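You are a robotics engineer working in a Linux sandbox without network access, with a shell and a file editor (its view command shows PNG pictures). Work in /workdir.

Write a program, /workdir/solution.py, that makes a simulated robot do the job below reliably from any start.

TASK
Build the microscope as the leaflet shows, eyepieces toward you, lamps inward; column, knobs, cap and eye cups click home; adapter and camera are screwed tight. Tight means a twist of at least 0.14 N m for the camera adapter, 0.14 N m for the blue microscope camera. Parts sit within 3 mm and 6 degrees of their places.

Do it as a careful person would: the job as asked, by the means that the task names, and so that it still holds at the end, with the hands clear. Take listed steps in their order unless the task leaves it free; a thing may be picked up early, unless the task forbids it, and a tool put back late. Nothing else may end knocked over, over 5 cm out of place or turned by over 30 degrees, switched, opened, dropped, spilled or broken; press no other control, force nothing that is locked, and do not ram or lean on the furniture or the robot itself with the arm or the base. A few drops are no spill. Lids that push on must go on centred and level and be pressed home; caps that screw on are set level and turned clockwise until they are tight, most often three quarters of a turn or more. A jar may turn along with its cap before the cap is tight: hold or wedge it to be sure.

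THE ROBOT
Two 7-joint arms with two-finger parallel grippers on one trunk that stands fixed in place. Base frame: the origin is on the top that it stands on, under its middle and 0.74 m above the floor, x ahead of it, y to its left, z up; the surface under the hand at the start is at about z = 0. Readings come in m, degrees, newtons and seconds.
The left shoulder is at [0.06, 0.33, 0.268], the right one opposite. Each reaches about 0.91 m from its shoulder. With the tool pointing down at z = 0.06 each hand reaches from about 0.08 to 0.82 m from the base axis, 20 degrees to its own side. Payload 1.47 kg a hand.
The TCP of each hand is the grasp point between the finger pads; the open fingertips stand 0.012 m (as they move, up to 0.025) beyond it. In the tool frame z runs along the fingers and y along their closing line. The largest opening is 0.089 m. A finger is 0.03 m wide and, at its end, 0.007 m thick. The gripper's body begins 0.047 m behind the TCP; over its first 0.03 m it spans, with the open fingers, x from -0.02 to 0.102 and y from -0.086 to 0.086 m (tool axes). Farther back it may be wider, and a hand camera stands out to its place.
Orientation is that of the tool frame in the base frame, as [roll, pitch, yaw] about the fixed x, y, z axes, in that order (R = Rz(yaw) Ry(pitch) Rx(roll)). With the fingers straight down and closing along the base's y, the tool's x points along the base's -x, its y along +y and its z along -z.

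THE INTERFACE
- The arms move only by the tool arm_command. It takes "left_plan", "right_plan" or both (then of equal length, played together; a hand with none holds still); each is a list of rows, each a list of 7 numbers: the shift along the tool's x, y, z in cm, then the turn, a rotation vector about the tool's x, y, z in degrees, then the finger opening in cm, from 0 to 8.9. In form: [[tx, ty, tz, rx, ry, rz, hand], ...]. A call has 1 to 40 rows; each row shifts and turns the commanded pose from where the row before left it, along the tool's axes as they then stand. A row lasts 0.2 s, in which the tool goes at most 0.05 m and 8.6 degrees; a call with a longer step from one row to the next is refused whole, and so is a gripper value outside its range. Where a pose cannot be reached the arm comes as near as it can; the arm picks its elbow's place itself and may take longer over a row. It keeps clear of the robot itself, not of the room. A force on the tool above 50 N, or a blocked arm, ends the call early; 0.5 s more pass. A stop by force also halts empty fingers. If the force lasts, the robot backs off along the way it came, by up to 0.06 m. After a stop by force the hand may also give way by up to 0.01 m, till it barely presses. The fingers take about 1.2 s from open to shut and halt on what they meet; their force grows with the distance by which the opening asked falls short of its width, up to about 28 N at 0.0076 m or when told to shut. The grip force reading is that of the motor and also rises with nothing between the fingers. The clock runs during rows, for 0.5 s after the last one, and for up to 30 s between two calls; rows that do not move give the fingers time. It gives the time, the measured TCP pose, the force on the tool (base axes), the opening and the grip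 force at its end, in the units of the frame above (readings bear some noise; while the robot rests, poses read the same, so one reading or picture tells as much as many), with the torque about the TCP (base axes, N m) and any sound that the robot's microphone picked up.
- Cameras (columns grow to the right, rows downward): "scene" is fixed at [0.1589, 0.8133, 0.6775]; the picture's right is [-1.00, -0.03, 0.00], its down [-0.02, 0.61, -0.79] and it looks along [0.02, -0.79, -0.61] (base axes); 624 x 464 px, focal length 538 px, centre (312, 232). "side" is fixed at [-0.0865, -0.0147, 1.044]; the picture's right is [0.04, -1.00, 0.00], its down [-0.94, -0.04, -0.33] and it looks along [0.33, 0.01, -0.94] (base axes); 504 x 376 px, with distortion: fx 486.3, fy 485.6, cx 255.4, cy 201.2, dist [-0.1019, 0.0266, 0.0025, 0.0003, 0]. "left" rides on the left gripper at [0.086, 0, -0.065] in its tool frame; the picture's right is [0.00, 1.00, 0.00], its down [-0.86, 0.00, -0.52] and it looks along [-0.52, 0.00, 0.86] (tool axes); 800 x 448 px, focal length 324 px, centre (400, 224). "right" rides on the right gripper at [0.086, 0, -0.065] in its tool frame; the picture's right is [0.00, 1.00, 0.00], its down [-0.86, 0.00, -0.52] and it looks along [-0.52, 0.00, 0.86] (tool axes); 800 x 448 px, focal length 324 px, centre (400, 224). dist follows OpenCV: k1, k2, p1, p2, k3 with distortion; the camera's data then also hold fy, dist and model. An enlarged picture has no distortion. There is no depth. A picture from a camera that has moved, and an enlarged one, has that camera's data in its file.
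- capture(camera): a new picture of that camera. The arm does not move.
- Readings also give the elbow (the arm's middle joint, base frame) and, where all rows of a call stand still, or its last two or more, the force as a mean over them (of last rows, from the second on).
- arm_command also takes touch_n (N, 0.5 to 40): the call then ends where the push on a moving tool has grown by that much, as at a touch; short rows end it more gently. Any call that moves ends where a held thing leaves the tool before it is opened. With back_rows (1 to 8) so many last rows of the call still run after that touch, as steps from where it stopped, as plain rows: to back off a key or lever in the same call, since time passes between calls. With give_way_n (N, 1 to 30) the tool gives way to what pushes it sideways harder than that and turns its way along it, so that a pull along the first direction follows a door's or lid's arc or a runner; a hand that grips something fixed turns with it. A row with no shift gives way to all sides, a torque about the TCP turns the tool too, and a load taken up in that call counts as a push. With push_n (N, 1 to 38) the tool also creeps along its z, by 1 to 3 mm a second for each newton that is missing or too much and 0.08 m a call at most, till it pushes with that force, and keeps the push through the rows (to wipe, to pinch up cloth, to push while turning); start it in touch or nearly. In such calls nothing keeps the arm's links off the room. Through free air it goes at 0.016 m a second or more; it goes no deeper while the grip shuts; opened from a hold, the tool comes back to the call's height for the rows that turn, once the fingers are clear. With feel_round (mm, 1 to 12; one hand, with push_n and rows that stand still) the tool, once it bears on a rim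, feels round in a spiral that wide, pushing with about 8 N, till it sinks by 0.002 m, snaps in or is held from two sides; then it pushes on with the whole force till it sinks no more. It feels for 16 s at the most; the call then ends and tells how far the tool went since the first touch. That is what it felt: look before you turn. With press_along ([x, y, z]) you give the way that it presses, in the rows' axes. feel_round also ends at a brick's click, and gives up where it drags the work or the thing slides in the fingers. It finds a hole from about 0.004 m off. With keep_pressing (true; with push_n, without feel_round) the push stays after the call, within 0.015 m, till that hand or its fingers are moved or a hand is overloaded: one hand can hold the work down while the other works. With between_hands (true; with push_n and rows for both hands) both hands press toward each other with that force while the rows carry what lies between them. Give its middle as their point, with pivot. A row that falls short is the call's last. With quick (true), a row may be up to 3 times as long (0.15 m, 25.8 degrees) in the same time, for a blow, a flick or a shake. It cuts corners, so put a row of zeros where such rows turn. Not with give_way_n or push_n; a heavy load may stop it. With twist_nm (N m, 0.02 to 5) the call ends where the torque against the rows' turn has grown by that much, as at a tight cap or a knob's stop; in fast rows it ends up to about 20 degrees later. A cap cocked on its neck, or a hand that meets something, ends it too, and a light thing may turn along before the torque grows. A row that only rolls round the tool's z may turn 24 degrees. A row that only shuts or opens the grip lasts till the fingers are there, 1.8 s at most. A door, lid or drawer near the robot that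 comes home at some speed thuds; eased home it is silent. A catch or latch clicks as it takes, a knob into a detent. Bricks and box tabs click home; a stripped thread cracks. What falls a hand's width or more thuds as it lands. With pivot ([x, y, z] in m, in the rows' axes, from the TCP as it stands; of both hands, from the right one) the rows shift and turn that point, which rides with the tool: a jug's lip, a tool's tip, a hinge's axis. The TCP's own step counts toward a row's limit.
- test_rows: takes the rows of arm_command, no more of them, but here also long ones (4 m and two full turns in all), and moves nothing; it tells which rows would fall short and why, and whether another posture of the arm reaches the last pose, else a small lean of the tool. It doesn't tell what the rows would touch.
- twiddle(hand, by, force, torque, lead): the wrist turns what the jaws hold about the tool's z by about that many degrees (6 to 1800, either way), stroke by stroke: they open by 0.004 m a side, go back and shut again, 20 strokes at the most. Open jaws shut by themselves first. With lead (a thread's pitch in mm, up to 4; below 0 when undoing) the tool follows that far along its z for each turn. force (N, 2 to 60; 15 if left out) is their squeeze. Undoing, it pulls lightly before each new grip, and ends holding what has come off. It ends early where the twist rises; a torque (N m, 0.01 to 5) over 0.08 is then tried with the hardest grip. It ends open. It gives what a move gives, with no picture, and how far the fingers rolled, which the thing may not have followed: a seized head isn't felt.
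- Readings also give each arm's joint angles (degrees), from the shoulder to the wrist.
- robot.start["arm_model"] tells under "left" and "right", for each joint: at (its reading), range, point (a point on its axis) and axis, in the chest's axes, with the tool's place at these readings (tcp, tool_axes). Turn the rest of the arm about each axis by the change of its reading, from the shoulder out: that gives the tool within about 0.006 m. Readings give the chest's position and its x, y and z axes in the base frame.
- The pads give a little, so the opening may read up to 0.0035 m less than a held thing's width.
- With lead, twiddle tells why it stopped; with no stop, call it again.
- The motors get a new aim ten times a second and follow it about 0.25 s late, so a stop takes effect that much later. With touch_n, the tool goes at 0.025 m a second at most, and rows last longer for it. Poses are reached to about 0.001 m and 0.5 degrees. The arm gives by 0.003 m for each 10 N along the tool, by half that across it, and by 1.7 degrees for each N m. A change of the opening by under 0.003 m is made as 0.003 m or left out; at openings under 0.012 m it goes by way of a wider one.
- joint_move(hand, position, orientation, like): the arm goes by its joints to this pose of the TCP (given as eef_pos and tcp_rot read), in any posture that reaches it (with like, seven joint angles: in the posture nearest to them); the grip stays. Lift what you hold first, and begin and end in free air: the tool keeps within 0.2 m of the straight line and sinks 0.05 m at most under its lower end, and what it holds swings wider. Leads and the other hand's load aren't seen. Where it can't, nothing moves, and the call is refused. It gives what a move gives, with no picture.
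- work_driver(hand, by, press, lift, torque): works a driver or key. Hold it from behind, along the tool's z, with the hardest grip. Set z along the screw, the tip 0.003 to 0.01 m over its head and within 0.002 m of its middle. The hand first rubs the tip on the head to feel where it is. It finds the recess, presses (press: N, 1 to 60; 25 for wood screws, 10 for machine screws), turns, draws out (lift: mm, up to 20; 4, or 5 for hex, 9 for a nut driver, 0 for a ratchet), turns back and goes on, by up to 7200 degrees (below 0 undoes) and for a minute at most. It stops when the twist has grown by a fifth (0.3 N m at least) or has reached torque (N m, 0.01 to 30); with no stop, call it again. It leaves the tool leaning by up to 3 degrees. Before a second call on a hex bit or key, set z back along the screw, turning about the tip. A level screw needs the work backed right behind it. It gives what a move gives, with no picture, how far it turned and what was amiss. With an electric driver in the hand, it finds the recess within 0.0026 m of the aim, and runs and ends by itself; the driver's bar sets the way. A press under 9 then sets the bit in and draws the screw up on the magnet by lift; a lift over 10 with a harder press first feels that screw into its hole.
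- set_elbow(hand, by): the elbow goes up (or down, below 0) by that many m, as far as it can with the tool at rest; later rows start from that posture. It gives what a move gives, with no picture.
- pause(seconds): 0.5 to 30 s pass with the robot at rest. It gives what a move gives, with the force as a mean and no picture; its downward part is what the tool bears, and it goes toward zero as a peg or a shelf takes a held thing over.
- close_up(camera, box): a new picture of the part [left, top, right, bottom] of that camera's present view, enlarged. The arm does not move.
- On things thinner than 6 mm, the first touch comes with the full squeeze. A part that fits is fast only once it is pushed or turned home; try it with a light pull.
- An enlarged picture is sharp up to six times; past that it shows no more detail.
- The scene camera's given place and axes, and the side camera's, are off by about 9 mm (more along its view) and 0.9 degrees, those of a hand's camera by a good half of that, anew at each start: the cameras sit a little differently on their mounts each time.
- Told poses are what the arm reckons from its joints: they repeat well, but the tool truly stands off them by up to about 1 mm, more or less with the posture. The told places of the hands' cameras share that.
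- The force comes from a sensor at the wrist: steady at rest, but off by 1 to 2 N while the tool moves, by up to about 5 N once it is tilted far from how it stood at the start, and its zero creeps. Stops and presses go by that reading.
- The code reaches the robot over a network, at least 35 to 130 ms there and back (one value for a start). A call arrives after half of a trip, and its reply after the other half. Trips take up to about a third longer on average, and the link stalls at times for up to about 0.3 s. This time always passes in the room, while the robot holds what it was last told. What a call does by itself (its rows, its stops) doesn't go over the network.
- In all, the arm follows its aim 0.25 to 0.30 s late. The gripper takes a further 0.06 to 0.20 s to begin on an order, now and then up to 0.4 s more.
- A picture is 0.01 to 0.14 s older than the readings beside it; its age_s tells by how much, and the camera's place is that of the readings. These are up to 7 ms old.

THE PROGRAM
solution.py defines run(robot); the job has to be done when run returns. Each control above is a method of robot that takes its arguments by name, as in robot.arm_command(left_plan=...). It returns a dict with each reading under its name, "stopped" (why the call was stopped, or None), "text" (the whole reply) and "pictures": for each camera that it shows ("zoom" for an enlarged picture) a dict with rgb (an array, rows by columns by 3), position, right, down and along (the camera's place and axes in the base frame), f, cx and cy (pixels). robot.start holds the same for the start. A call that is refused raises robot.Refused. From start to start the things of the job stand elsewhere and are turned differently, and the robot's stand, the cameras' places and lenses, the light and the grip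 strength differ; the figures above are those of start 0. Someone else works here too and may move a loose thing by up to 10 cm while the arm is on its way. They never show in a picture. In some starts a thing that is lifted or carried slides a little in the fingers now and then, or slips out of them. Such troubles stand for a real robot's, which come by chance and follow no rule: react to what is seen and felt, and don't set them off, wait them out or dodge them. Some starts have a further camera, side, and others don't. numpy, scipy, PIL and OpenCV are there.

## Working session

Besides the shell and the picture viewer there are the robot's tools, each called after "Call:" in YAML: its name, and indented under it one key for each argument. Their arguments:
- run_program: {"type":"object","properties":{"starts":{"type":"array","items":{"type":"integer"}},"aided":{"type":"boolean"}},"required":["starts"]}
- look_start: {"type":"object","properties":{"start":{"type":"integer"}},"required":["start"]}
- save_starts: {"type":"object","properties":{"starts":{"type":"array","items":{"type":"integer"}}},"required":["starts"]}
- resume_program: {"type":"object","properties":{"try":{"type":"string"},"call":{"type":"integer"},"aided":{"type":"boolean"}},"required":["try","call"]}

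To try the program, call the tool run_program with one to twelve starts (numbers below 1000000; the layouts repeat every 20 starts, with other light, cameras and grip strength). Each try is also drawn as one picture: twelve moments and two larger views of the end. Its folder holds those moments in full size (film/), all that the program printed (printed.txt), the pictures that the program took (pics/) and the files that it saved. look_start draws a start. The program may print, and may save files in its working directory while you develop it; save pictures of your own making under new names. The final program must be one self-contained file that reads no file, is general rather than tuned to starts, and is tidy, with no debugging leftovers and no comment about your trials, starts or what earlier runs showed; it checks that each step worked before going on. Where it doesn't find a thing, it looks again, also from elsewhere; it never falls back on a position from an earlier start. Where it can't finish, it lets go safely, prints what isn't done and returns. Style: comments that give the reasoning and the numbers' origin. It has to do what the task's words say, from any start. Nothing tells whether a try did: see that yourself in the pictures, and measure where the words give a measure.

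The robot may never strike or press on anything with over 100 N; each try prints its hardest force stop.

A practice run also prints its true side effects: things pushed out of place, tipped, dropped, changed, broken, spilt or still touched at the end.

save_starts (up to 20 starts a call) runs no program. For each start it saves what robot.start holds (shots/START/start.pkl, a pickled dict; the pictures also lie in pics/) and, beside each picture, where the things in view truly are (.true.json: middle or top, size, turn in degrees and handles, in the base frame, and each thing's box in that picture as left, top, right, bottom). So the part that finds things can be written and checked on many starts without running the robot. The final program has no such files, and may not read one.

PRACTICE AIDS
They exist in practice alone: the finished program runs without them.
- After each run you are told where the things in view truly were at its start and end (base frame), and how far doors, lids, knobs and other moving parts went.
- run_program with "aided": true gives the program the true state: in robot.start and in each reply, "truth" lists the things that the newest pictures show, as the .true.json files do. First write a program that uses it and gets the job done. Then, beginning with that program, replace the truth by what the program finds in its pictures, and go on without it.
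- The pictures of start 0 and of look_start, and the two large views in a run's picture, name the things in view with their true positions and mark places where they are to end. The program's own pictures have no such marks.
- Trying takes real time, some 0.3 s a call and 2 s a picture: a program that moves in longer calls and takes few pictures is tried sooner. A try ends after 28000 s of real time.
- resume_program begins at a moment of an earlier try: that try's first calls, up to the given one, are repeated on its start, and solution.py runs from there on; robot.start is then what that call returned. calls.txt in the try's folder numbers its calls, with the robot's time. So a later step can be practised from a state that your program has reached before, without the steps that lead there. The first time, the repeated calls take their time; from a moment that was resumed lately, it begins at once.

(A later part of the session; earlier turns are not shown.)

```bash
cd /workdir; cat src/p4*.py
```

```text
# ----------------------------------------------------------------------------------------
# The arms.
# ----------------------------------------------------------------------------------------

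GIVE_ALONG, GIVE_ACROSS = 0.3, 0.15   # mm for each newton on the tool, from the robot's data


class Kinematics:
    """One arm's chain, from the robot's own arm model. It serves to choose postures: left to
    itself the arm lets its elbow drift outward, and nothing keeps that off the walls."""

    def __init__(self, model, chest):
        self.zero = np.array(model["at"], float)
        self.range = np.array(model["range"], float)
        self.points = apply(chest, 1000 * np.array(model["point"]))
        axes = np.array(model["axis"], float) @ chest[:3, :3].T
        self.axes = axes / norm(axes)[:, None]
        tool = shift(*(1000 * np.array(model["tcp"])))
        tool[:3, :3] = Rotation.from_matrix(np.array(model["tool_axes"]).T).as_matrix()
        self.tool = chest @ tool
        self.shoulder = self.points[0]
        self.side = np.sign(self.shoulder[1])
        self.neighbour = np.full((1, 3), np.inf)   # the other arm's bones, as it is parked

    def forward(self, joints):
        """The tool's pose, and a point and the direction of each joint's axis."""
        pose, points, axes = np.eye(4), [], []
        for point, axis, angle in zip(self.points, self.axes, joints - self.zero):
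            points.append(apply(pose, point))
            axes.append(pose[:3, :3] @ axis)
            step = turn(*(axis * angle))
            step[:3, 3] = point - step[:3, :3] @ point
            pose = pose @ step
        return pose @ self.tool, np.array(points), np.array(axes)

    def solve(self, goal, seed):
        """Joint angles for this pose, with the upper arm's roll kept as in seed; or None."""
        joints, free = np.array(seed, float), [0, 1, 3, 4, 5, 6]
        for _ in range(40):
            pose, points, axes = self.forward(joints)
            # A radian counts like 200 mm, about the hand's length.
            error = np.r_[goal[:3, 3] - pose[:3, 3], 200 * np.radians(untwist(goal @ inv(pose))[3:])]
            if norm(error) < 0.2:
                joints = np.where(self.range[:, 0] < -170, wrap(joints), joints)
                inside = (joints > self.range[:, 0] + 1) & (joints < self.range[:, 1] - 1)
                return joints if inside.all() else None
            rates = np.vstack([np.cross(axes, pose[:3, 3] - points).T, 200 * axes.T])[:, free]
            step = np.degrees(np.linalg.solve(rates.T @ rates + 25 * np.eye(6), rates.T @ error))
            joints[free] += step * min(1, 25 / np.abs(step).max())
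        return None

    def bones(self, joints):
        """Points along the middle of the arm, from its foot to the hand's palm."""
        pose, points, _ = self.forward(joints)
        corners = [self.shoulder * (1, 1, 0), *points[[1, 3, 5, 6]], apply(pose, (0, 0, -60))]
        return np.vstack([np.linspace(a, b, 8) for a, b in zip(corners, corners[1:])])

    def stroke(self, joints):
        """How far the last joint can still turn the tool clockwise."""
        return self.range[6, 1] - joints[6] * np.sign(self.axes[6] @ self.tool[:3, 2])

    def strain(self, joints):
        """How ill a posture suits: joints near their ends, links (some 130 mm thick) near the
        other arm, the elbow near the post between the arms or out toward the wall on the right."""
        room = np.minimum(joints - self.range[:, 0], self.range[:, 1] - joints)
        elbow = self.forward(joints)[1][3]
        too_near = [220 - norm(self.bones(joints)[:, None] - self.neighbour).min(), 200 - norm(elbow[:2]),
                    self.shoulder[1] - elbow[1] if self.side < 0 else 0]
        return (4 * np.sum(np.clip(1 - room / 25, 0, None) ** 2) + np.sum((np.clip(too_near, 0, None) / 15) ** 2)
                + (joints[2] / 60) ** 2)

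    def posture(self, goals):
        """The best posture that reaches all of these poses one after the other:
        (its strain, the joint angles at each), or None."""
        reach = goals[0][:2, 3] - self.shoulder[:2]
        bearing = np.degrees(np.arctan2(reach[1], reach[0])) * self.axes[0, 2]
        best = None
        for roll in (0, -20, 20, -40, 40):
            joints = np.array([bearing - roll, -10, roll, 130, 0, 55, 0.0])
            pose, _, axes = self.forward(joints)
            joints[6] = wrap(heading(goals[0]) - heading(pose)) * np.sign(axes[6, 2])
            found = []
            for goal in goals:
                joints = self.solve(goal, joints)
                if joints is None or joints[5] < 5:   # the wrist stays bent the usual way
                    break
                found.append(joints)
            else:
                if np.abs(np.diff(found + found[-1:], axis=0)).max() < 90:
                    strain = max(self.strain(joints) for joints in found)
                    if best is None or strain < best[0]:
                        best = strain, found
        return best


class Link:
    """The robot, its latest readings, and all that it has heard."""

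    def __init__(self, robot):
        self.robot, self.readings, self.sounds = robot, dict(robot.start), []

    def call(self, control, **arguments):
        try:
            reply = getattr(self.robot, control)(**arguments)
        except self.robot.Refused as refusal:
            raise Failure(f"{control} was refused: {refusal}") from None
        self.readings.update(reply)
        self.sounds += re.findall("snap|pop|thud", str(reply.get("heard")))
        return reply


class Hand:
    def __init__(self, link, name):
        self.link, self.name = link, name
        chest = shift(*(1000 * np.array(link.readings["chest position"])))
        chest[:3, :3] = np.array(link.readings["chest axes"]).T
        self.chain = Kinematics(link.readings["arm_model"][name], chest)
        picture = link.readings["pictures"][name]
        self.focal, self.half = picture["f"], np.array([picture["cx"], picture["cy"]])
        self.opening = WIDE_OPEN     # what the fingers were last told
        self.mount = MOUNT           # its camera in the tool frame, till that is measured
        self.offsets = [np.zeros(3)]   # by how much its readings stood off its camera's
        self.part, self.hold = None, None   # what it holds, and that part's pose in the tool frame

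    def reading(self, key):
        return np.array(self.link.readings[f"{self.name}_{key}"], float)

    @property
    def pose(self):
        pose = shift(*(1000 * self.reading("eef_pos") - np.median(self.offsets[-9:], axis=0)))
        pose[:3, :3] = Rotation.from_euler("xyz", self.reading("tcp_rot"), degrees=True).as_matrix()
        return pose

    @property
    def width(self):
        return 1000 * float(self.reading("gripper_width"))

    @property
    def joints(self):
        return self.reading("joint angles")

    @property
    def force(self):
        return self.reading("contact_force")

    def rows(self, steps):
        return [[*map(float, np.r_[step[:3] / 10, step[3:]]), self.opening / 10] for step in np.array(steps, float)]

    def send(self, steps, **options):
        """Plays steps (six numbers each, in the tool's axes). Gives why they were stopped, if they were."""
        rows = self.rows(steps)
        for first in range(0, len(rows), 40):
            stopped = self.link.call("arm_command", **{f"{self.name}_plan": rows[first:first + 40]}, **options)["stopped"]
            if stopped and "left the tool" in stopped:
                raise Failure("it slipped out of the fingers")
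            if stopped:
                return stopped
        return None

    def nudge(self, way, lengths, **options):
        """Goes along a way given in the base frame, by rows of these lengths."""
        along = self.pose[:3, :3].T @ way
        return self.send([np.r_[along * length, 0, 0, 0] for length in [*lengths, 0, 0]], **options)

    def rest(self, rows=3, **options):
        return self.send(np.zeros((rows, 6)), **options)

    def move(self, *goals, stride=30.0, **options):
        """Goes along straight lines through these poses. The steps count from the measured
        pose, so the arm's steady lag behind its aim drops out."""
        steps, pose = [], self.pose
        for goal in goals:
            way = untwist(inv(pose) @ goal)
            count = int(max(norm(way[:3]) / stride, norm(way[3:5]) / 6, norm(way[3:]) / 8)) + 1
            along = [pose @ twist(way * i / count) for i in range(count + 1)]
            steps += [untwist(inv(a) @ b) for a, b in zip(along, along[1:])]
            pose = goal
        return self.send(steps + [np.zeros(6)] * 2, **options)

    def reach(self, *goals, within=0.4, **options):
        """A move through free air that has to arrive."""
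        for _ in range(2):
            stopped = self.move(*goals, **options)
            miss = untwist(inv(goals[-1]) @ self.pose)
            if stopped or norm(miss[:3]) > 8 or norm(miss[3:]) > 4:
                raise Failure(f"the {self.name} hand fell {norm(miss[:3]):.0f} mm short ({stopped})")
            if norm(miss[:3]) < within and norm(miss[3:]) < 0.5 + within:
                break
            goals = goals[-1:]

    def swing(self, goal, joints):
        """Goes to a pose by the joints. Gives False if the robot refuses that."""
        angles = Rotation.from_matrix(goal[:3, :3]).as_euler("xyz", degrees=True)
        try:
            reply = self.link.call("joint_move", hand=self.name, position=(goal[:3, 3] / 1000).tolist(),
                                   orientation=angles.tolist(), like=joints.tolist())
        except Failure:
            return False
        if reply["stopped"]:
            raise Failure(f"the {self.name} arm was stopped on its way ({reply['stopped']})")
        return True

    def grip(self, opening):
        self.opening = float(np.clip(opening, 0, WIDE_OPEN))
        return self.rest(1)

    def look(self, points=None):
        """A picture; where points are given, one enlarged to the part that holds them."""
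        if points is None:
            picture = self.link.call("capture", camera=self.name)["pictures"][self.name]
        else:
            seen = apply(inv(self.pose @ self.mount), points)
            pixels = np.clip(seen[:, :2] / np.maximum(seen[:, 2:], 1) * self.focal, -self.half, self.half)
            low, high = pixels.min(0), pixels.max(0)
            half = self.half * np.clip(((high - low) / self.half).max() / 2 + 0.05, 1 / 6, 1)   # sharp up to 6 times
            middle = self.half + np.clip((low + high) / 2, half - self.half, self.half - half)
            box = [int(round(side)) for side in (*(middle - half), *(middle + half))]
            picture = self.link.call("close_up", camera=self.name, box=box)["pictures"]["zoom"]
        shot = Shot(picture, self)
        self.offsets.append(1000 * self.reading("eef_pos") - shot.tool[:3, 3])
        return shot
```

```bash
cd /workdir; cat src/p5*.py src/p6*.py
```

```text
# ----------------------------------------------------------------------------------------
# Pictures. A thing is measured by laying its model's edges on those in the picture.
# ----------------------------------------------------------------------------------------


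class Shot:
    """A picture from a hand's camera, and how the hand stood when it was taken."""

    def __init__(self, picture, hand):
        self.hand, self.width, self.tool = hand, hand.width, tool_behind(picture)
        self.in_front = [(fingers(self.width), self.tool)]
        if hand.part:
            self.in_front.append((hand.part.kind.model, self.tool @ hand.hold))
        self.focal = picture["f"]
        self.centre = np.array([picture["cx"], picture["cy"]]) - 0.5
        # In logarithms an edge is as strong in shadow as in light; the 20 quiets the grain in black.
        self.image = cv2.GaussianBlur(np.log(picture["rgb"].astype(np.float32) + 20), (0, 0), 0.8)
        self.size = np.array(self.image.shape[1::-1])

    @property
    def camera(self):
        return self.tool @ self.hand.mount

    def pixels(self, points):
        """Where points given in the camera's frame appear."""
        return points[..., :2] / np.maximum(points[..., 2:], 1) * self.focal + self.centre

    def shows(self, pixels):
        return ((pixels > 4) & (pixels < self.size - 5)).all(-1)

    def tones(self):
        """For each tone, the pixels that have it. The table, which fills much of any wide
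        picture, tells what white is in this light; the trays are blue and have no tone."""
        light = self.image.mean(2)
        low, high = np.percentile(light, (75, 95))
        red, green, blue = cv2.split(self.image - self.image[(light >= low) & (light <= high)].mean(0))
        neutral = np.abs(blue - red) < 0.3
        return {DARK: neutral & (green < -0.7), PALE: neutral & (green > -0.8), SHINY: neutral,
                BLUE: blue - green > 0.36, GOLD: red - blue > 0.3}

    def clear(self):
        """The pixels that neither the fingers nor what they hold cover."""
        mask = np.ones(self.size[::-1], np.uint8)
        for model, pose in self.in_front:
            for shape in model.solids:
                pixels = self.pixels(apply(inv(self.camera) @ pose @ shape.at, shape.skin(8)))
                cv2.fillConvexPoly(mask, cv2.convexHull(np.round(pixels).astype(np.int32)), 0)
        return mask

    def outline(self, model, pose, others=(), spacing=1.5):
        """The edge points of the model that this picture should show, with their directions.
        The pose is in the camera's frame; others are (model, pose) pairs that may hide them."""
        points, ways = model.outline(inv(pose)[:3, 3], spacing)
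        seen = self.shows(self.pixels(apply(pose, points)))
        in_front = [body for body in self.in_front if model.solids and body[0] is not model]
        for other, place in [*others, *in_front]:
            back = inv(place) @ self.camera
            seen[seen] = ~other.hides(back[:3, 3], apply(back @ pose, points[seen]), -0.7)
        return points[seen], ways[seen]

    def normals(self, pose, points, ways):
        along = self.pixels(apply(pose, points + 0.1 * ways)) - self.pixels(apply(pose, points))
        return along[:, ::-1] * (-1, 1) / (norm(along)[:, None] + 1e-12)

    def edges_near(self, pixels, normals, reach):
        """Looks across each expected edge, up to reach pixels each way. Gives how far off the
        likeliest edge lies, and its strength, which is zero where there is none."""
        reach = max(2, int(reach))
        offsets = np.arange(-reach - 2, reach + 3)
        profile = 0
        for slide in (-3, -1.5, 0, 1.5, 3):   # a mean along the edge, against the grain
            spots = (pixels + slide * normals[:, ::-1] * (1, -1))[:, None] + offsets[:, None] * normals[:, None]
            profile += cv2.remap(self.image, spots.astype(np.float32), None, cv2.INTER_LINEAR,
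                                 borderMode=cv2.BORDER_REPLICATE) / 5
        slope = norm(profile[:, 2:] - profile[:, :-2])
        before, here, after, offsets = slope[:, :-2], slope[:, 1:-1], slope[:, 2:], offsets[2:-2]
        peaks = (here >= before) & (here >= after) & (here > 0.07)   # grain stays under 0.07
        merit = peaks * np.minimum(here, 0.5) * np.exp(-(offsets / reach) ** 2)
        best = np.arange(len(pixels)), merit.argmax(1)
        fine = 0.5 * (before - after)[best] / np.minimum((before - 2 * here + after)[best], -1e-6)
        return offsets[best[1]] + np.clip(fine, -0.5, 0.5), peaks[best] * np.minimum(here[best] / 0.4, 1)


def fit(views, spread, reaches):
    """Finds the numbers that lay models' edges on those of pictures.

    Each view is (shot, model, place, others); place(numbers) is the model's pose in the
    camera's frame. The numbers are expected within spread of zero, and the edges within each
    of the reaches (mm) in turn. Gives the numbers and the share of the edges that were met."""
    spread = np.array(spread, float)
    numbers, met = np.zeros(len(spread)), []
    for reach in reaches:
        matches, met = [], []
        for shot, model, place, others in views:
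            pose = place(numbers)
            points, ways = shot.outline(model, pose, others)
            if len(points) > 5:
                seen = apply(pose, points)
                scale = shot.focal / np.median(seen[:, 2])   # pixels to a mm
                pixels, normals = shot.pixels(seen), shot.normals(pose, points, ways)
                offsets, strength = shot.edges_near(pixels, normals, reach * scale)
                matches.append((shot, place, points, pixels + offsets[:, None] * normals, normals / scale, strength))
                met.append((strength > 0) & (np.abs(offsets) < max(0.4 * scale, 1)))
        if not matches:
            return numbers, 0.0

        def misses(trial):
            return np.concatenate([((shot.pixels(apply(place(trial), points)) - found) * normals).sum(1)
                                   for shot, place, points, found, normals, _ in matches])

        # Points on one edge err alike, so a view counts as some 20 readings, each good to 0.15 mm.
        trust = np.concatenate([match[-1] * min(1, 20 / (match[-1].sum() + 1)) for match in matches]) / 0.15 ** 2
        miss = misses(numbers)
        rates = np.array([misses(numbers + 0.01 * unit) - miss for unit in np.eye(len(spread))]).T / 0.01
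        step = np.zeros(len(spread))
        for _ in range(12):
            weighted = rates.T * trust / (1 + ((miss + rates @ step) / (reach / 4)) ** 2)
            step = -np.linalg.solve(weighted @ rates + np.diag(spread ** -2), weighted @ miss + numbers / spread ** 2)
        numbers = numbers + step
    return numbers, np.concatenate(met).mean()


def refine(model, pose, shots, frame, spread, others=(), reaches=(3, 2, 1, 0.5, 0.5)):
    """A thing's pose by these shots, and the share of its edges that were met. The spread is
    six numbers: how far it may be shifted along the frame's axes, and turned about them."""
    def moved(numbers):
        return frame @ twist(numbers) @ inv(frame) @ pose

    views = [(shot, model, lambda numbers, back=inv(shot.camera): back @ moved(numbers), others) for shot in shots]
    numbers, met = fit(views, spread, reaches)
    return moved(numbers), met


def finger_edges(opening):
    """Each finger's outline as the camera sees it: its back, its tip, and its pad's end and far side."""
    tip, pad = fingertip(opening), opening / 2
    strokes = [((15.55, pad + 7.05, tip - 3), (15.55, pad + 7.05, tip - 16)),
               ((14.95, pad + 2, tip - 0.6), (14.95, pad + 6, tip - 0.6)),
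               ((-12, pad, tip), (12, pad, tip)),
               ((-15.25, pad, tip - 5), (-15.25, pad, tip - 32))]
    return Model(*[Stroke(*np.multiply(ends, (1, side, 1))) for ends in strokes for side in (1, -1)])


def finger_views(shots, mount):
    return [(shot, finger_edges(shot.width), lambda numbers: inv(mount @ twist(numbers[:6])), ()) for shot in shots]


def rough_mount(shots):
    """Where the camera truly sits in the tool frame, by the fingers in these shots. It may be
    a centimetre off its told place, so the fit starts from many guesses."""
    guesses = [MOUNT @ shift(*offset) for offset in itertools.product((-5, 0, 5), (-5, 0, 5), (-8, 0, 8))]
    fits = [(guess, *fit(finger_views(shots, guess), (5, 5, 8, 0.2, 0.2, 0.2), (5, 3, 2, 1, 1))) for guess in guesses]
    guess, numbers, _ = max(fits, key=lambda found: found[2])
    return guess @ twist(numbers)


def fine_mount(finger_shots, base_shots, base):
    """The same more closely: the fingers tell the camera's place, and the base, seen from all
    round, tells which way it looks. Gives the share of the edges that were met as well."""
    mount = rough_mount(finger_shots)
    base_views = [(shot, BASE.model, lambda numbers, tool=shot.tool:
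                   inv(tool @ mount @ twist(numbers[:6])) @ base @ twist(numbers[6:]), ()) for shot in base_shots]
    numbers, met = fit(finger_views(finger_shots, mount) + base_views,
                       (2, 2, 2, 1, 1, 1, 5, 5, 2, 0.2, 0.2, 2), (4, 3, 2, 1, 0.5, 0.5))
    return mount @ twist(numbers[:6]), met


class Overview:
    """Several wide shots laid over each other as level slices through the room. An edge stands
    out only in the slice at its true height, which tells tall things from flat ones and from print."""
    CELL, BORDER = 1.5, 115   # the border, in cells, is as wide as the largest thing reaches

    def __init__(self, shots):
        self.shots, self.slices = shots, {}
        eyes = np.array([shot.camera[:2, 3] for shot in shots])
        self.low = eyes.min(0) - 200   # what lies farther from under the camera is seen too slanted
        self.size = tuple(int(side / self.CELL) for side in np.ptp(eyes, axis=0) + 400)
        self.clear = [shot.clear() for shot in shots]

    def slice(self, z, tone=None):
        """How much of a tone there is at height z, or else the edges there. Each is a vector at
        twice its angle, so that either side may be the darker one, and of length 1 if it's clear."""
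        if (z, tone) not in self.slices:
            total, count = 0, 0.3
            grid = shift(*self.low, z) @ np.diag([self.CELL, self.CELL, 1, 1])
            for shot, clear in zip(self.shots, self.clear):
                lens = np.c_[shot.focal * np.eye(3, 2), np.r_[shot.centre, 1]]
                warp = lens @ (inv(shot.camera) @ grid)[:3, [0, 1, 3]]
                image, seen = (cv2.warpPerspective(layer.astype(np.float32), warp, self.size,
                                                   flags=cv2.INTER_LINEAR | cv2.WARP_INVERSE_MAP)
                               for layer in (shot.image if tone is None else shot.tones[tone], clear))
                seen = cv2.erode(seen, np.ones((5, 5)))
                if tone is None:
                    dx, dy = (cv2.Sobel(image, -1, *order, scale=1 / 8) for order in ((1, 0), (0, 1)))
                    image = np.array([(dy * dy - dx * dx).sum(2), -2 * (dx * dy).sum(2)])
                    image /= (dx * dx + dy * dy).sum(2) + 0.05 ** 2
                total, count = total + image * seen, count + seen
            self.slices[z, tone] = np.pad((total / count).reshape(-1, *self.size[::-1]), [(0, 0)] + [(self.BORDER,) * 2] * 2)
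        return self.slices[z, tone]

    def guesses(self, model, rest, repeat):
        """Yields poses for a thing that rests like this on the level, the likeliest first,
        each with the share of its top that has the right tone."""
        above = apply(inv(rest), (0, 0, 1e4))
        edges, ways = model.outline(above, 2.0)
        edges, ways = apply(rest, edges), ways @ rest[:3, :3].T
        edges = [(point, way) for point, way in zip(edges, ways) if abs(way[2]) < 0.9]
        edges, faces = edges[::len(edges) // 120 + 1], []
        for shape in model.solids:
            points = apply(shape.at, shape.skin(3))
            points = points[~model.hides(above, points + 1.5 * above / norm(above), -1)]
            if shape.tone is not None:   # small shapes get more than their share: they tell the way round
                faces += [(point, shape.tone) for point in apply(rest, points[::int(len(points) ** 0.5) + 1])]
        reach = max(norm(point[:2]) for point, _ in edges)
        count = int(np.ceil(repeat / min(np.degrees(5 / reach), 15))) or 1   # its rim moves 5 mm at most
        best, turns, toned = np.zeros((3, *self.size[::-1]), np.float32)
        for yaw in np.arange(count) * repeat / count:
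            spin, (shape, colour) = turn(z=yaw), np.zeros((2, *best.shape), np.float32)

            def add(total, point, tone, weights):
                x, y = np.round(apply(spin, point)[:2] / self.CELL).astype(int) + self.BORDER
                # Slices lie 8 mm apart: then shots from 130 mm apart agree within a cell.
                for layer, weight in zip(self.slice(8 * round(point[2] / 8), tone), weights):
                    cv2.scaleAdd(layer[y:y + self.size[1], x:x + self.size[0]], weight, total, total)

            for point, way in edges:
                angle = 2 * (np.arctan2(way[1], way[0]) + np.radians(yaw))
                add(shape, point, None, np.array([np.cos(angle), np.sin(angle)]) / len(edges))
            for point, tone in faces:
                add(colour, point, tone, [1 / len(faces)])
            better = shape * colour > best
            best[better], turns[better], toned[better] = (shape * colour)[better], yaw, colour[better]
        peaks = np.argwhere((best == cv2.dilate(best, np.ones((9, 9)))) & (best > 0.05))
        for row, column in peaks[np.argsort(-best[tuple(peaks.T)])]:
            place = self.low + self.CELL * np.array([column, row])
            yield shift(*place) @ turn(z=turns[row, column]) @ rest, toned[row, column]

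    def find(self, kind, rests, others, count=1):
        """The poses of up to so many things of this kind that rest in one of these ways, apart
        from the others. True matches score 0.5 or more, and chance ones stay under 0.4."""
        skin, matches, found = kind.model.skin(5), [], []
        for rest in rests:
            guesses = self.guesses(kind.model, rest, kind.repeat if lean(rest) < 1 else 360)
            free = (guess for guess in guesses if clearance(apply(guess[0], skin), others) > -4)
            for pose, toned in itertools.islice(free, 6 + 2 * count):
                middle = shift(*apply(pose, kind.model.middle))
                hiding = others + [(kind.holder, pose)] if kind.holder and lean(rest) < 1 else others
                pose, met = refine(kind.model, pose, self.shots, middle, (3, 3, 1.5, 0.01, 0.01, 5), hiding, (4, 2, 1.5))
                matches.append((met, toned, pose))
        self.last = matches
        for met, toned, pose in sorted(matches, key=lambda match: -match[0] * match[1]):
            apart = clearance(apply(pose, skin), [(kind.model, other) for other in found]) > -2
            if apart and met * min(toned / 0.6, 1) > 0.42:
                found.append(pose)
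        return found[:count]
```

```bash
cd /workdir; cat src/p7*.py
```

```text
# ----------------------------------------------------------------------------------------
# The bench: what stands where, as far as it has been seen, and moves that keep clear of it.
# ----------------------------------------------------------------------------------------

TABLE = (Model(Box(1400, 2000, (-50, 0))), np.eye(4))
POST = (Model(Box((-110, 90), 110, (-100, 20)), Round(25, (0, 700), at=turn(y=-12))), shift(-10, 0, 100))
ARM_FOOT = Model(Round(75, (0, 330)))
UNSEEN = (Model(Box((150, 440), 1400, (0, 190))), np.eye(4))   # no part stands higher than the column
LEAFLET = Model(Box((0, 100), 1400, (0, 300), at=turn(y=30)))  # it leans back, 200 mm behind the stage

# High and to the side, where an idle hand leaves the whole bench to the other one.
PARKED = {"left": shift(300, 620, 350) @ facing_down(50), "right": shift(430, -360, 400) @ facing_down(0)}
# Shots straight down from over these spots cover what both hands can reach, each place twice.
SWEEP = np.array([(340, 400), (270, 310), (340, 220), (270, 120), (330, 0), (270, -90), (340, -180), (270, -270)])

SURE = 0.4   # a thing is there if this share of its edges is met; chance meets about a quarter


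class Thing:
    def __init__(self, kind):
        self.kind = kind
        self.pose = None      # None while it's lost or in a hand
        self.parent = None    # what it has been set on


class Bench:
    def __init__(self, robot):
        self.link = Link(robot)
        self.hands = [Hand(self.link, name) for name in PARKED]
        self.things = [Thing(kind) for kind in KIT]
        self.base = self.things[0]
        self.fixtures = [UNSEEN, POST] + [(ARM_FOOT, shift(*hand.chain.shoulder[:2])) for hand in self.hands]
        for hand in self.hands:
            other = self.other(hand)
            hand.chain.neighbour = other.chain.bones(other.chain.posture([PARKED[other.name]])[1][0])

    def other(self, hand):
        return self.hands[hand is self.hands[0]]

    def bodies(self, but=None):
        return self.fixtures + [(thing.kind.model, thing.pose) for thing in self.things
                                if thing.pose is not None and thing is not but]

    def place(self, thing, pose):
        """Notes where a thing is now. What is built on it has gone along."""
        for child in self.things:
            if child.parent is thing:
                self.place(child, pose @ inv(thing.pose) @ child.pose)
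        thing.pose = pose

    # --- Moving about ---

    def bulk(self, hand):
        """Points all over the hand and what it holds, in the tool frame."""
        load = [apply(hand.hold, hand.part.kind.model.skin(10))] if hand.part else []
        return np.vstack([fingers(hand.width).skin(12), palm(hand.width).skin(20), *load])

    def routes(self, hand, goal, joints, margin):
        """Yields free ways to a pose, the shortest first: (how far to rise, swings, how far to sink).
        A swing goes by the joints, so it's followed here in steps of 4 degrees."""
        chain, other, bulk, start = hand.chain, self.other(hand), self.bulk(hand), hand.pose
        bodies = self.bodies() + [TABLE, (palm(other.width), other.pose), (fingers(other.width), other.pose)]
        bones = other.chain.bones(other.joints)
        apart = min(140 + margin, *[norm(chain.bones(end)[:, None] - bones).min() - 10 for end in (hand.joints, joints)])

        def free(first, last):
            ends = [chain.forward(angles)[0][:3, 3] for angles in (first, last)]
            for share in np.linspace(0, 1, int(np.abs(last - first).max() / 4) + 3):
                angles = first + share * (last - first)
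                pose = chain.forward(angles)[0]
                # The robot refuses a swing that strays 200 mm from the straight line or sinks 50 mm.
                if (norm(pose[:3, 3] - ends[0] - share * (ends[1] - ends[0])) > 160
                        or pose[2, 3] < min(ends[0][2], ends[1][2]) - 35
                        or norm(chain.bones(angles)[:, None] - bones).min() < apart
                        or clearance(apply(pose, bulk), bodies, margin) < margin):
                    return False
            return True

        def stops_over(pose, seed):
            stops = {rise: chain.solve(shift(z=rise) @ pose, seed) for rise in range(0, 360, 40)}
            return {rise: angles for rise, angles in stops.items() if angles is not None and free(angles, angles)}

        def effort(route):
            rise, bow, sink = route
            return rise + sink + 40 * (rise > 0) + 40 * (sink > 0) + (80 + sum(bow) if bow else 0)

        firsts, lasts = stops_over(start, hand.joints), stops_over(goal, joints)
        bows = (None, (0, 0), (0, 80), (100, 40), (0, 160))   # a stop halfway, so far ahead and up
        for rise, bow, sink in sorted(itertools.product(firsts, bows, lasts), key=effort):
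            swings = [(shift(z=sink) @ goal, lasts[sink])]
            if bow:
                halfway = (firsts[rise] + lasts[sink]) / 2
                pose = chain.forward(halfway)[0]
                pose[:3, 3] = (start[:3, 3] + goal[:3, 3]) / 2 + (bow[0], 0, 0)
                pose[2, 3] = max(start[2, 3] + rise, goal[2, 3] + sink) + bow[1]
                swings.insert(0, (pose, chain.solve(pose, halfway)))
            stops = [firsts[rise]] + [angles for _, angles in swings]
            if stops[1] is not None and all(map(free, stops, stops[1:])):
                yield rise, swings, sink

    def travel(self, hand, goal, *onward):
        """Takes the hand to a pose, in a posture from which it can go on through the onward ones."""
        posture = hand.chain.posture([goal, *onward])
        if posture is None:
            raise Failure(f"the {hand.name} hand can't reach there")
        # The robot may refuse a route that looks free here. Then a longer one is tried, or a narrower.
        for margin, passed in ((22, 0), (22, 2), (22, 5), (8, 0), (8, 3)):
            for rise, swings, sink in itertools.islice(self.routes(hand, goal, posture[1][0], margin), passed, passed + 1):
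                if rise:
                    hand.reach(shift(z=rise) @ hand.pose, within=8)
                if all(hand.swing(*swing) for swing in swings):
                    if sink:
                        hand.reach(goal, within=8)
                    return
        raise Failure(f"no free way for the {hand.name} hand")

    def park(self, hand):
        if norm(hand.pose[:3, 3] - PARKED[hand.name][:3, 3]) > 10:
            self.travel(hand, PARKED[hand.name])

    # --- Finding things ---

    def sweep(self, spots):
        """Wide shots straight down over these spots, from as low as the hand can pass there."""
        shots = []
        for x, y in spots:
            holding = [hand for hand in self.hands if hand.part]
            hand = holding[0] if holding else self.hands[int(y < 60)]
            self.park(self.other(hand))
            for height, yaw in itertools.product((380, 440, 500), (90, 45, 0, -45)):
                pose = shift(x, y, height) @ facing_down(yaw * hand.chain.side - 90) @ inv(MOUNT)
                posture = hand.chain.posture([pose])
                if posture and posture[0] < 5 and clearance(apply(pose, self.bulk(hand)), self.bodies(), 30) >= 30:
                    self.travel(hand, pose)
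                    shots.append(hand.look())
                    break
        return shots

    def calibrate(self, hand):
        """Measures where the hand's camera sits, from three sides of the stage."""
        self.park(self.other(hand))
        of_base, of_fingers = [], []
        for turned, opening in ((-110, 20), (0, 50), (110, WIDE_OPEN)):
            hand.grip(opening)
            self.travel(hand, shift(*apply(self.base.pose, (30, 0, 225))) @ facing_down(turned - 50 * hand.chain.side))
            of_base.append(hand.look(apply(self.base.pose, BASE.model.skin(20) * 0.7)))
            of_fingers.append(hand.look(apply(hand.pose, finger_edges(opening).outline(np.zeros(3), 5)[0] * 1.2)))
        hand.mount, met = fine_mount(of_fingers, of_base, self.base.pose)
        if met < 0.6:
            raise Failure(f"the {hand.name} hand's camera couldn't be checked against its fingers")

    def survey(self):
        """Finds the base, checks both cameras on it, and then finds the whole kit."""
        for offset in (0, 40):
            shots = self.sweep(SWEEP + offset)
            for hand in self.hands:
                hand.mount = rough_mount([shot for shot in shots if shot.hand is hand])
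            found = Overview(shots).find(BASE, [shift(z=BASE.stand)], [])
            if found:
                break
        else:
            raise Failure("the microscope's base isn't to be seen")
        self.base.pose = found[0]
        self.fixtures.append((LEAFLET, shift(self.base.pose[0, 3] + 200)))
        for hand in self.hands[::-1]:
            self.calibrate(hand)
        self.fixtures = [body for body in self.fixtures if body is not UNSEEN]
        self.measure(self.base, shots, self.base.pose, (3, 3, 1, 0.01, 0.01, 2))
        self.spot(self.things, shots)
        lost = [thing for thing in self.things if thing.pose is None]
        if lost:
            self.search(lost, [SWEEP + 40, SWEEP - 40])
        self.fixtures += [(thing.kind.holder, thing.pose) for thing in self.things if thing.kind.holder]

    def spot(self, things, shots):
        """Looks in these shots for those of the things that are lost."""
        view = Overview(shots)
        for kind, alike in itertools.groupby([thing for thing in things if thing.pose is None], lambda thing: thing.kind):
            alike = list(alike)
            others = [body for body in self.bodies() if body[0] is not kind.holder]
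            for thing, pose in zip(alike, view.find(kind, [shift(z=kind.stand)], others, len(alike))):
                thing.pose = pose

    def search(self, things, rounds):
        """Looks from one set of spots after the other, till all of these lost things are found."""
        for spots in rounds:
            shots = self.sweep(spots)
            if shots:
                self.spot(things, shots)
            lost = [thing.kind.name for thing in things if thing.pose is None]
            if not lost:
                return
        raise Failure(f"not to be seen: {', '.join(lost)}")

    def measure(self, thing, shots, frame, spread):
        """Measures a thing anew, near where it was. Tells whether it's there."""
        best = thing.pose, SURE
        for offset in ((0, 0), (5, 0), (-5, 0), (0, 5), (0, -5)):   # one fit draws it in from some 3 mm off
            guess = shift(*offset)
            found = refine(thing.kind.model, guess @ thing.pose, shots, guess @ frame, spread, self.bodies(thing))
            best = max(best, found, key=lambda match: match[1])
            if best[1] > SURE + 0.2:
                break
        self.place(thing, best[0])
        return best[1] > SURE
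```

```bash
cd /workdir; cat src/p8*.py; cat dev/w.py
```

```text
# ----------------------------------------------------------------------------------------
# The job.
# ----------------------------------------------------------------------------------------

RESTS, CLICKS, SCREWS, WAITS = range(4)   # how a part is made fast; a knob waits for its fellow


class Seat:
    """Where a part belongs: `at` in the frame of what it's `on`. It goes in by `depth`."""

    def __init__(self, name, kind, on, at, depth, finish=RESTS):
        self.name, self.kind, self.on, self.at, self.depth, self.finish = name, kind, on, at, depth, finish


SIDES = (("right", -1), ("left", 1))
STEPS = [
    Seat("stage plate", PLATE, "base", shift(), 4),
    *[Seat(f"{side} clip", CLIP, "base", shift(38, 34 * y, 1) @ turn(z=35 * y), 9) for side, y in SIDES],
    Seat("column", COLUMN, "base", shift(113), 26, CLICKS),
    Seat("spacer", SPACER, "column", shift(z=26), 152),
    Seat("focus arm", ARM, "column", shift(z=68), 110),
    *[Seat(f"{side} knob", KNOB, "focus arm", shift(-30, 27.5 * y, 22) @ turn(z=90 * y), 9.5, WAITS)
      for side, y in SIDES[::-1]],
    Seat("column cap", CAP, "column", shift(z=170), 8, CLICKS),
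    *[Seat(f"{side} lamp", LAMP, "base", shift(-6, 68 * y) @ turn(z=90 * y), 18) for side, y in SIDES[::-1]],
    Seat("objective", OBJECTIVE, "focus arm", shift(-113, 0, 2), 40),
    Seat("head", HEAD, "objective", shift(z=30), 22),
    Seat("camera adapter", ADAPTER, "head", PORT, 6, SCREWS),
    Seat("camera", CAMERA, "camera adapter", shift(z=26), 6, SCREWS),
    *[Seat(f"{side} eyepiece", EYEPIECE, "head", tube @ shift(z=-21), 21) for (side, _), tube in zip(SIDES[::-1], TUBES)],
    *[Seat(f"{side} eye cup", CUP, f"{side} eyepiece", shift(z=42), 7, CLICKS) for side, _ in SIDES[::-1]],
]

SPARE = 14   # the fingers open this much wider than what they take
TIGHT = 0.14


class Job(Bench):
    def __init__(self, robot):
        super().__init__(robot)
        self.built = {"base": self.base}
        self.busy = self.hands[0]   # the hand that isn't parked
        self.taken_from = None

    def home(self, seat):
        """The pose of a seat, as its parent was last seen."""
        return self.built[seat.on].pose @ seat.at

    # --- Choosing a grasp ---

    def choose(self, parts, seat):
        """Which of these parts to take, with which hand and grasp, and how to turn it in its seat:
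        the choice with most room at both ends, the easiest postures and the least change of hands."""
        kind, options, known = seat.kind, [], {}
        bulk = {width: (np.vstack([fingers(width + SPARE).skin(5), fingers(width).skin(5)]), palm(width + SPARE).skin(10))
                for width in {grasp.width for grasp in kind.grasps}}

        def once(work, label, tool, *more):
            key = label, *np.round(tool[:3].ravel(), 1)
            if key not in known:
                known[key] = work(tool, *more)
            return known[key]

        def crowding(tool, part, pose, width):
            tips, back = bulk[width]
            room = min(clearance(apply(shift(*(pose[:3, 2] * rise)) @ tool, np.vstack([tips, back])), self.bodies(part))
                       for rise in (0, 40))
            room = min(room, clearance(apply(tool, back), [(kind.model, pose)]), apply(tool, back)[:, 2].min() - TRAY)
            return max(0, (10 - room) / 3) ** 2 + 50 * (room < 0)

        def posture(tool, hand, approach):
            return hand.chain.posture([shift(*approach) @ tool, tool])

        for part, grasp, angle in itertools.product(parts, kind.grasps, kind.turns()):
            pose = self.home(seat) @ turn(z=angle) @ shift(*kind.way)   # it may drop the last millimetre
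            start, end = part.pose @ grasp.tool, pose @ grasp.tool
            cost = (once(crowding, "start", start, part, part.pose, grasp.width)
                    + once(crowding, "end", end, part, pose, grasp.width)
                    + (grasp.lean / 15) ** 2 + 0.3 * (wrap(heading(start) - heading(end)) / 180) ** 2)
            options.append((cost, part, grasp, angle, start, end))

        best = (np.inf,)
        outward = self.home(seat)[:3, :3] @ (kind.way * (seat.depth + 20) + (0, 0, 70))
        for cost, part, grasp, angle, start, end in sorted(options, key=lambda option: option[0]):
            for hand in self.hands if cost < best[0] else ():
                first = once(posture, hand.name + " start", start, hand, (0, 0, 100))
                last = first and once(posture, hand.name + " end", end, hand, outward)
                if last:
                    across = max(0, -hand.chain.side * start[1, 3]) / 150
                    total = cost + first[0] + last[0] + across ** 2 + 0.5 * (hand is not self.busy)
                    if seat.finish == SCREWS:   # the first stroke should be a long one
                        total += 8 * (1 - hand.chain.stroke(last[1][-1]) / 350) ** 2
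                    if total < best[0]:
                        best = total, part, hand, grasp, angle
        if best[0] >= 50:
            raise Failure("there's no room to take it or to set it in")
        return best[1:]

    # --- Taking a part ---

    def sees(self, part, shots):
        """Measures a part that stands loose. In a holder it may lean a little."""
        tilt = 0.7 if part.kind.holder else 0.05
        return self.measure(part, shots, shift(*part.pose[:3, 3]), (3, 3, 0.7, tilt, tilt, 4))

    def lose(self, thing, place):
        """Searches for a thing that isn't where it was: nearby first, and then everywhere."""
        thing.pose = None
        nearby = np.clip(place[:2] + np.array([(40, -70), (-40, 0), (40, 70)]), (230, -300), (400, 450))
        self.search([thing], [nearby, SWEEP, SWEEP + 40])

    def take(self, seat):
        """Takes a part for this seat. It's looked at from above and again between the fingers,
        since someone may have moved it meanwhile. Gives the turn chosen for it in the seat."""
        parts = [thing for thing in self.things if thing.kind is seat.kind and thing.parent is None]
        for _ in range(6):
            part, hand, grasp, angle = self.choose(parts, seat)
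            self.park(self.other(hand))
            self.busy = hand
            hand.grip(grasp.width + SPARE)
            planned, skin = part.pose, part.kind.model.skin(10)
            self.travel(hand, shift(z=70) @ part.pose @ grasp.tool, part.pose @ grasp.tool)
            shots = [hand.look(apply(part.pose, skin))]
            if self.sees(part, shots):
                above = hand.pose
                stopped = hand.move(shift(z=55) @ part.pose @ grasp.tool, part.pose @ grasp.tool, stride=5, touch_n=6)
                shots.append(hand.look(apply(part.pose, skin)))
                if not stopped and self.sees(part, shots[1:]) and self.sees(part, shots):
                    break
                hand.reach(shift(z=above[2, 3] - hand.pose[2, 3]) @ hand.pose, within=8)
            self.lose(part, planned[:3, 3])
        else:
            raise Failure("it's never where it was seen")

        hand.reach(part.pose @ grasp.tool, stride=2)
        hand.grip(0)
        hand.part, hand.hold, self.taken_from, part.pose = part, inv(grasp.tool), part.pose, None
        if abs(hand.width - grasp.width + 1) > 4:
            raise Failure(f"the fingers closed to {hand.width:.0f} mm instead of {grasp.width:.0f}")
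        if hand.nudge((0, 0, 1), [4] * (part.kind.sunk // 4 + 2), touch_n=25):
            raise Failure("it doesn't come away")
        return angle

    def check_hold(self, hand, shot):
        """Measures how the part lies between the pads, where it can only slide and swing."""
        model, pose = hand.part.kind.model, shot.tool @ hand.hold
        best, met = refine(model, pose, [shot], shot.tool, (0.4, 0.3, 0.4, 0.2, 0.5, 0.2), reaches=(2, 1, 0.5, 0.5))
        for slid in (0, 4, 8):
            guess = shift(z=-slid) @ pose
            found, found_met = refine(model, guess, [shot], shot.tool, (2, 0.3, 3, 0.3, 6, 0.3))
            if found_met > met + 0.1:
                best, met = found, found_met
        hand.hold = inv(shot.tool) @ best
        return met

    # --- Setting it in ---

    def sees_parent(self, seat, shots):
        """Measures what the seat is on. The base lies flat, but the stand bends under its load."""
        parent = self.built[seat.on]
        mouth = self.home(seat) @ shift(*(seat.kind.way * seat.depth))
        spread = (3, 3, 0.7, 0.1, 0.1, 1) if parent is self.base else (2, 2, 1, 0.7, 0.7, 0.7)
        return self.measure(parent, shots, shift(*mouth[:3, 3]), spread)

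    def put(self, hand, seat, angle):
        """Carries the part to its seat, sets it in, makes it fast and lets go of it."""
        part, kind = hand.part, seat.kind

        def tool(out, up=0):
            return self.home(seat) @ turn(z=angle) @ shift(*(kind.way * out + (0, 0, up))) @ inv(hand.hold)

        def about_mouth():
            return apply(self.home(seat), kind.way * seat.depth + 40 * np.array([*np.eye(3), *-np.eye(3)]))

        # The steep view from far tells where the seat is, and the slanted one from near how high.
        self.travel(hand, tool(seat.depth + 20, 70), tool(0))
        shots = [hand.look(about_mouth())]
        if not self.sees_parent(seat, shots):
            raise Failure(f"the {seat.on} isn't where it was")
        hand.reach(tool(seat.depth + 20, 40), tool(seat.depth + 18), within=2, stride=5, touch_n=6)
        shots.append(hand.look([*about_mouth(), *apply(hand.pose @ hand.hold, kind.model.skin(10))]))
        self.sees_parent(seat, shots)
        self.check_hold(hand, shots[-1])
        hand.reach(tool(seat.depth + 4), stride=2, touch_n=5)

        heard = len(self.link.sounds)
        way = self.home(seat)[:3, :3] @ kind.way
        if seat.finish == SCREWS:
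            self.screw(hand, seat, way)
        else:
            self.slide_in(hand, seat, way)
        if seat.finish == CLICKS:
            self.click(hand, -way, heard)

        pose = hand.pose @ hand.hold
        hand.grip(hand.width + SPARE - 2)
        hand.part, part.pose, part.parent, self.built[seat.name] = None, pose, self.built[seat.on], part
        hand.reach(shift(*(self.home(seat)[:3, 2] * max(70, seat.depth))) @ hand.pose, within=8)
        self.confirm(hand, seat)

    def short_of_home(self, hand, seat, way):
        return ((hand.pose @ hand.hold)[:3, 3] - self.home(seat)[:3, 3]) @ way

    def slide_in(self, hand, seat, way):
        """Lowers the part till it bears, and feels round where that is too early. The arm follows
        a quarter of a second late, so it creeps wherever a touch is to be expected."""
        slack = 1.8 if seat.finish == RESTS else 3.5   # what clicks stands proud till it's pressed
        for touch in (5, 8, 10):
            out, rows = self.short_of_home(hand, seat, way), []
            while out > -5:
                rows.append(4 if 9 < out < seat.depth - 4 else 1)
                out -= rows[-1]
            hand.nudge(-way, rows, touch_n=touch if seat.finish != WAITS else 5)
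            out = self.short_of_home(hand, seat, way)
            if out < slack:
                return
            if out > seat.depth - 4:
                hand.rest(push_n=8, feel_round=4, press_along=(hand.pose[:3, :3].T @ -way).tolist())
        raise Failure(f"it sticks {out:.0f} mm short of home")

    def clicked(self, since):
        return [sound for sound in self.link.sounds[since:] if sound != "thud"][-1:] == ["snap"]

    def click(self, hand, way, since):
        """Presses harder and harder till it's heard to click. After each stop the hand eases off by itself."""
        for force in (12, 20, 26, 34):
            if self.clicked(since):
                return
            hand.nudge(way, [0.5] * int(2 * (3 + 0.45 * force)), touch_n=force)
        if not self.clicked(since):
            raise Failure("it doesn't click")

    def screw(self, hand, seat, way):
        """Sets the part on its thread and turns it, stroke by stroke, till it's tight."""
        hand.nudge(-way, [1] * 14, touch_n=4)
        for _ in range(5):
            stroke = hand.chain.stroke(hand.joints) - 10
            count = int(stroke / 8)
            if hand.send([(0, 0, 0, 0, 0, 8)] * count, push_n=5, twist_nm=TIGHT + 0.08):
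                return
            width, back = hand.width, 90 * int((hand.chain.stroke(-hand.joints) - 10) / 90)
            hand.nudge(way, [0.5] * 3)
            hand.grip(1.42 * width + 8)   # clear of a square's corners
            hand.send([(0, 0, 0, 0, 0, -22.5)] * int(back / 22.5) + [np.zeros(6)] * 2)
            hand.grip(0)
        raise Failure("it doesn't get tight")

    def confirm(self, hand, seat):
        """Looks whether the part sits in its seat now that the fingers are off it."""
        part = self.built[seat.name]
        shots = [hand.look(apply(part.pose, part.kind.model.skin(10)))]
        self.measure(part, shots, part.pose, (1, 1, 1, 0.7, 0.7, 1))

    def press_knobs(self):
        """Presses both knobs home at once. Pressed from one side, the base would slide away, so
        each hand's shut fingers lean on one knob's face and the two pushes are kept alike."""
        knobs = [self.built[f"{hand.name} knob"] for hand in self.hands]

        def tool(knob, out, up=0):
            return (knob.pose @ shift(17.5 + out, 0, up) @ facing_down() @ turn(y=-30)
                    @ shift(PAD, 0, -fingertip(0)))

        for hand, knob in sorted(zip(self.hands, knobs), key=lambda pair: pair[0] is not self.busy):
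            hand.grip(0)
            self.travel(hand, tool(knob, 50, 40), tool(knob, 0))
        for hand, knob in zip(self.hands, knobs):
            hand.reach(tool(knob, 8), within=1)
            hand.nudge(-knob.pose[:3, 0], [1] * 12, touch_n=2)
        heard, ways = len(self.link.sounds), [-knob.pose[:3, 0] for knob in knobs]
        for _ in range(20):
            pushes = np.array([-hand.force @ way for hand, way in zip(self.hands, ways)])
            if self.link.sounds[heard:].count("snap") - self.link.sounds[heard:].count("pop") >= 2 or pushes.max() > 36:
                break
            steps = 0.8 + np.clip(0.15 * (pushes[::-1] - pushes), -0.8, 0.8)
            self.link.call("arm_command", **{
                f"{hand.name}_plan": hand.rows([np.r_[hand.pose[:3, :3].T @ way * step, 0, 0, 0], np.zeros(6), np.zeros(6)])
                for hand, way, step in zip(self.hands, ways, steps)})
        self.link.call("arm_command", **{
            f"{hand.name}_plan": hand.rows([np.r_[hand.pose[:3, :3].T @ way * -step, 0, 0, 0] for step in [2] * 6 + [10] * 3])
            for hand, way in zip(self.hands, ways)})

    def do(self, seat):
        angle = self.take(seat)
        self.put(self.busy, seat, angle)
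        if seat.name == "right knob":
            self.press_knobs()


def run(robot):
    job = Job(robot)
    job.survey()
    for seat in STEPS:
        job.do(seat)
    job.park(job.busy)


# ---- dev wrapper ----
import pickle, time, base64, traceback
np.set_printoptions(suppress=True,linewidth=250,precision=1)
class D: n=0; step='survey'; job=None; meta={}; f=None
def log(*a):
    if D.f is None: D.f=open('log.txt','w')
    print(D.n,*a,file=D.f,flush=True)
KINDS={k.name:k for k in KIT}
_call=Link.call
def call(self,c,**a):
    try: r=_call(self,c,**a)
    except Failure as e: D.n+=1; log('REFUSED',str(e)[:200]); raise
    D.n+=1
    if c in('capture','close_up'): return r
    ex=[x.replace('hand out of reach, approached as far as the arm can','OOR')[:130] for x in r['text'].split('\n') if x and not x.startswith(('clock','left_','right_','chest','left joints allow','right joints allow','head pan'))]
    ex=['TOUCH' if 'force on the tool changed' in x else x for x in ex]
    for h in D.job.hands:
        if a.get('hand')==h.name or h.name+'_plan' in a:
            o={k:v for k,v in a.items() if not k.endswith('_plan') and k not in('hand','position','orientation','like','press_along')}
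            log('  ',h.name[0],'swing' if c=='joint_move' else len(a.get(h.name+'_plan',[])),o or '','t%.0f'%r['clock'],'p',h.pose[:3,3],'y%.0f'%heading(h.pose),'F',h.force,'M',r[h.name+'_moment'],'w%.1f'%h.width,'q' if c=='joint_move' or 'push_n' in a else '',h.joints.round().astype(int) if c=='joint_move' or 'push_n' in a else '',ex or '')
    return r
Link.call=call
_look=Hand.look
def look(self,points=None):
    s=_look(self,points); s.n=D.n; J=D.job
    D.meta[D.n]=dict(step=D.step,hand=self.name,width=self.width,mount=self.mount,held=self.part and (self.part.kind.name,self.hold),things=[(t.kind.name,t.pose) for t in J.things if t.pose is not None],fits=[])
    return s
Hand.look=look
_measure=Bench.measure; _refine=refine
def refine(*a,**k):
    r=_refine(*a,**k); D.mets.append(r[1]); return r
D.mets=[]
def measure(self,thing,shots,frame,spread,*a,**k):
    p=thing.pose; D.mets=[]; ok=_measure(self,thing,shots,frame,spread,*a,**k)
    log('SEE',thing.kind.name,[s.n for s in shots],ok,'met',np.round(D.mets,2).tolist(),'moved',untwist(inv(frame)@thing.pose@inv(p)@frame),'at',untwist(thing.pose))
    for s in shots: D.meta.get(s.n,{'fits':[]})['fits'].append((thing.kind.name,thing.pose))
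    return ok
Bench.measure=measure
_ch=Job.check_hold
def check_hold(self,hand,shot):
    p=hand.hold; D.mets=[]; r=_ch(self,hand,shot); log('HOLD',shot.n,np.round(D.mets,2).tolist(),'moved',untwist(hand.hold@inv(p))); D.meta[shot.n]['fits'].append((hand.part.kind.name,shot.tool@hand.hold)); return r
Job.check_hold=check_hold
_soh=Job.short_of_home
def short_of_home(self,hand,seat,way):
    r=_soh(self,hand,seat,way); log('   out %.1f'%r,'off',(inv(self.home(seat))@hand.pose@hand.hold)[:3,3]); return r
Job.short_of_home=short_of_home
_choose=Job.choose
def choose(self,*a):
    t=time.process_time(); r=_choose(self,*a); log('CHOSE',r[1].name,'lean',r[2].lean,'w',r[2].width,'yaw %.0f'%heading(r[0].pose@r[2].tool),'turn',r[3],'%.1fs'%(time.process_time()-t)); return r
Job.choose=choose
_find=Overview.find
def find(self,kind,*a,**k):
    r=_find(self,kind,*a,**k); log('FIND',kind.name,[untwist(p) for p in r],[(round(float(m[0]),2),round(float(m[1]),2)) for m in sorted(self.last,key=lambda m:-m[0]*m[1])[:3]]); return r
Overview.find=find
_mm=fine_mount
def fine_mount(*a):
    r=_mm(*a); log('MOUNT',untwist(inv(MOUNT)@r[0]).round(2).tolist(),round(r[1],2)); return r
def save(J,tag):
    ix=lambda t:None if t is None else [x is t for x in J.things].index(True)
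    hs={id(k.holder):k.name for k in KIT if k.holder}
    S=dict(n=D.n,static=D.static,things=[(t.pose,ix(t.parent)) for t in J.things],holders=[(hs[id(m)],p) for m,p in J.fixtures if id(m) in hs],
           hands=[(h.mount,h.opening,h.offsets[-9:],ix(h.part),h.hold) for h in J.hands],built={k:ix(v) for k,v in J.built.items()},busy=J.hands.index(J.busy),sounds=J.link.sounds,clock=J.link.readings['clock'])
    pickle.dump(S,open(f'state_{tag}.pkl','wb')); pickle.dump(D.meta,open('meta.pkl','wb'))
def restore(robot,S):
    for k,v in S['static'].items():
        if k=='pictures' or k not in robot.start: robot.start[k]=v
    D.static=S['static']; J=D.job=Job(robot); D.n=S['n']; T=lambda i:None if i is None else J.things[i]
    for t,(p,i) in zip(J.things,S['things']): t.pose,t.parent=p,T(i)
    J.fixtures=[b for b in J.fixtures if b is not UNSEEN]+[(LEAFLET,shift(460))]+[(KINDS[n].holder,p) for n,p in S['holders']]
    for h,(m,o,off,i,hold) in zip(J.hands,S['hands']): h.mount,h.opening,h.offsets,h.part,h.hold=m,o,off,T(i),hold
    J.built={k:T(i) for k,i in S['built'].items()}; J.busy=J.hands[S['busy']]; J.link.sounds=S['sounds']
    log('resumed at clock',S['clock'],robot.start['clock']); return J
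def begin(robot):
    if RESUME: return restore(robot,pickle.loads(base64.b64decode(RESUME)))
    D.static={k:v for k,v in robot.start.items() if k not in('pictures','text','truth')}; D.static['pictures']={h:{k:robot.start['pictures'][h][k] for k in('f','cx','cy')} for h in('left','right')}
    J=D.job=Job(robot); J.survey(); return J
def run(robot):
    t0=time.time()
    try:
        J=begin(robot)
        if ORBIT: save(J,0); return orbit(J)
        for i,seat in enumerate(STEPS[:UNTIL]):
            if seat.name in J.built: continue
            D.step=seat.name; save(J,i); log('=====',i,seat.name,'real %.0f'%(time.time()-t0)); J.do(seat)
        save(J,'end'); J.park(J.busy); print('done',J.link.sounds)
    except Exception as e:
        log(traceback.format_exc()); print('FAILED',D.step,repr(e)[:200])
    finally:
        pickle.dump(D.meta,open('meta.pkl','wb'))
def orbit(J):
    for h,c,kinds in((J.hands[0],(300,310),(ARM,COLUMN,SPACER,CAP,CLIP,PLATE)),(J.hands[1],(300,-170),(HEAD,OBJECTIVE,CAMERA,ADAPTER,LAMP,EYEPIECE,CUP,KNOB))):
        J.park(J.other(h))
        for yaw in(90,30,-30,-90,-150,150):
            eye=np.r_[c+np.array([np.cos(np.radians(yaw)),np.sin(np.radians(yaw))])*(150,190),250]
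            for dz in(0,40,80):
                T=shift(*eye)@shift(z=dz)@facing_down(yaw)@shift(-86,0,65); p=h.chain.posture([T])
                if p and p[0]<8 and clearance(apply(T,J.bulk(h)),J.bodies(),25)>=25: break
            else: continue
            try: J.travel(h,T)
            except Failure as e: log(e); continue
            for k in kinds:
                for t in [t for t in J.things if t.kind is k][:2 if k is KNOB else 1]:
                    D.step=k.name; P=apply(t.pose,k.model.skin(10)); q=apply(inv(h.pose@h.mount),P.mean(0))
                    if (np.abs(q[:2]/q[2]*h.focal)<h.half).all(): s=h.look(P); D.meta[s.n]['fits'].append((k.name,t.pose))
```

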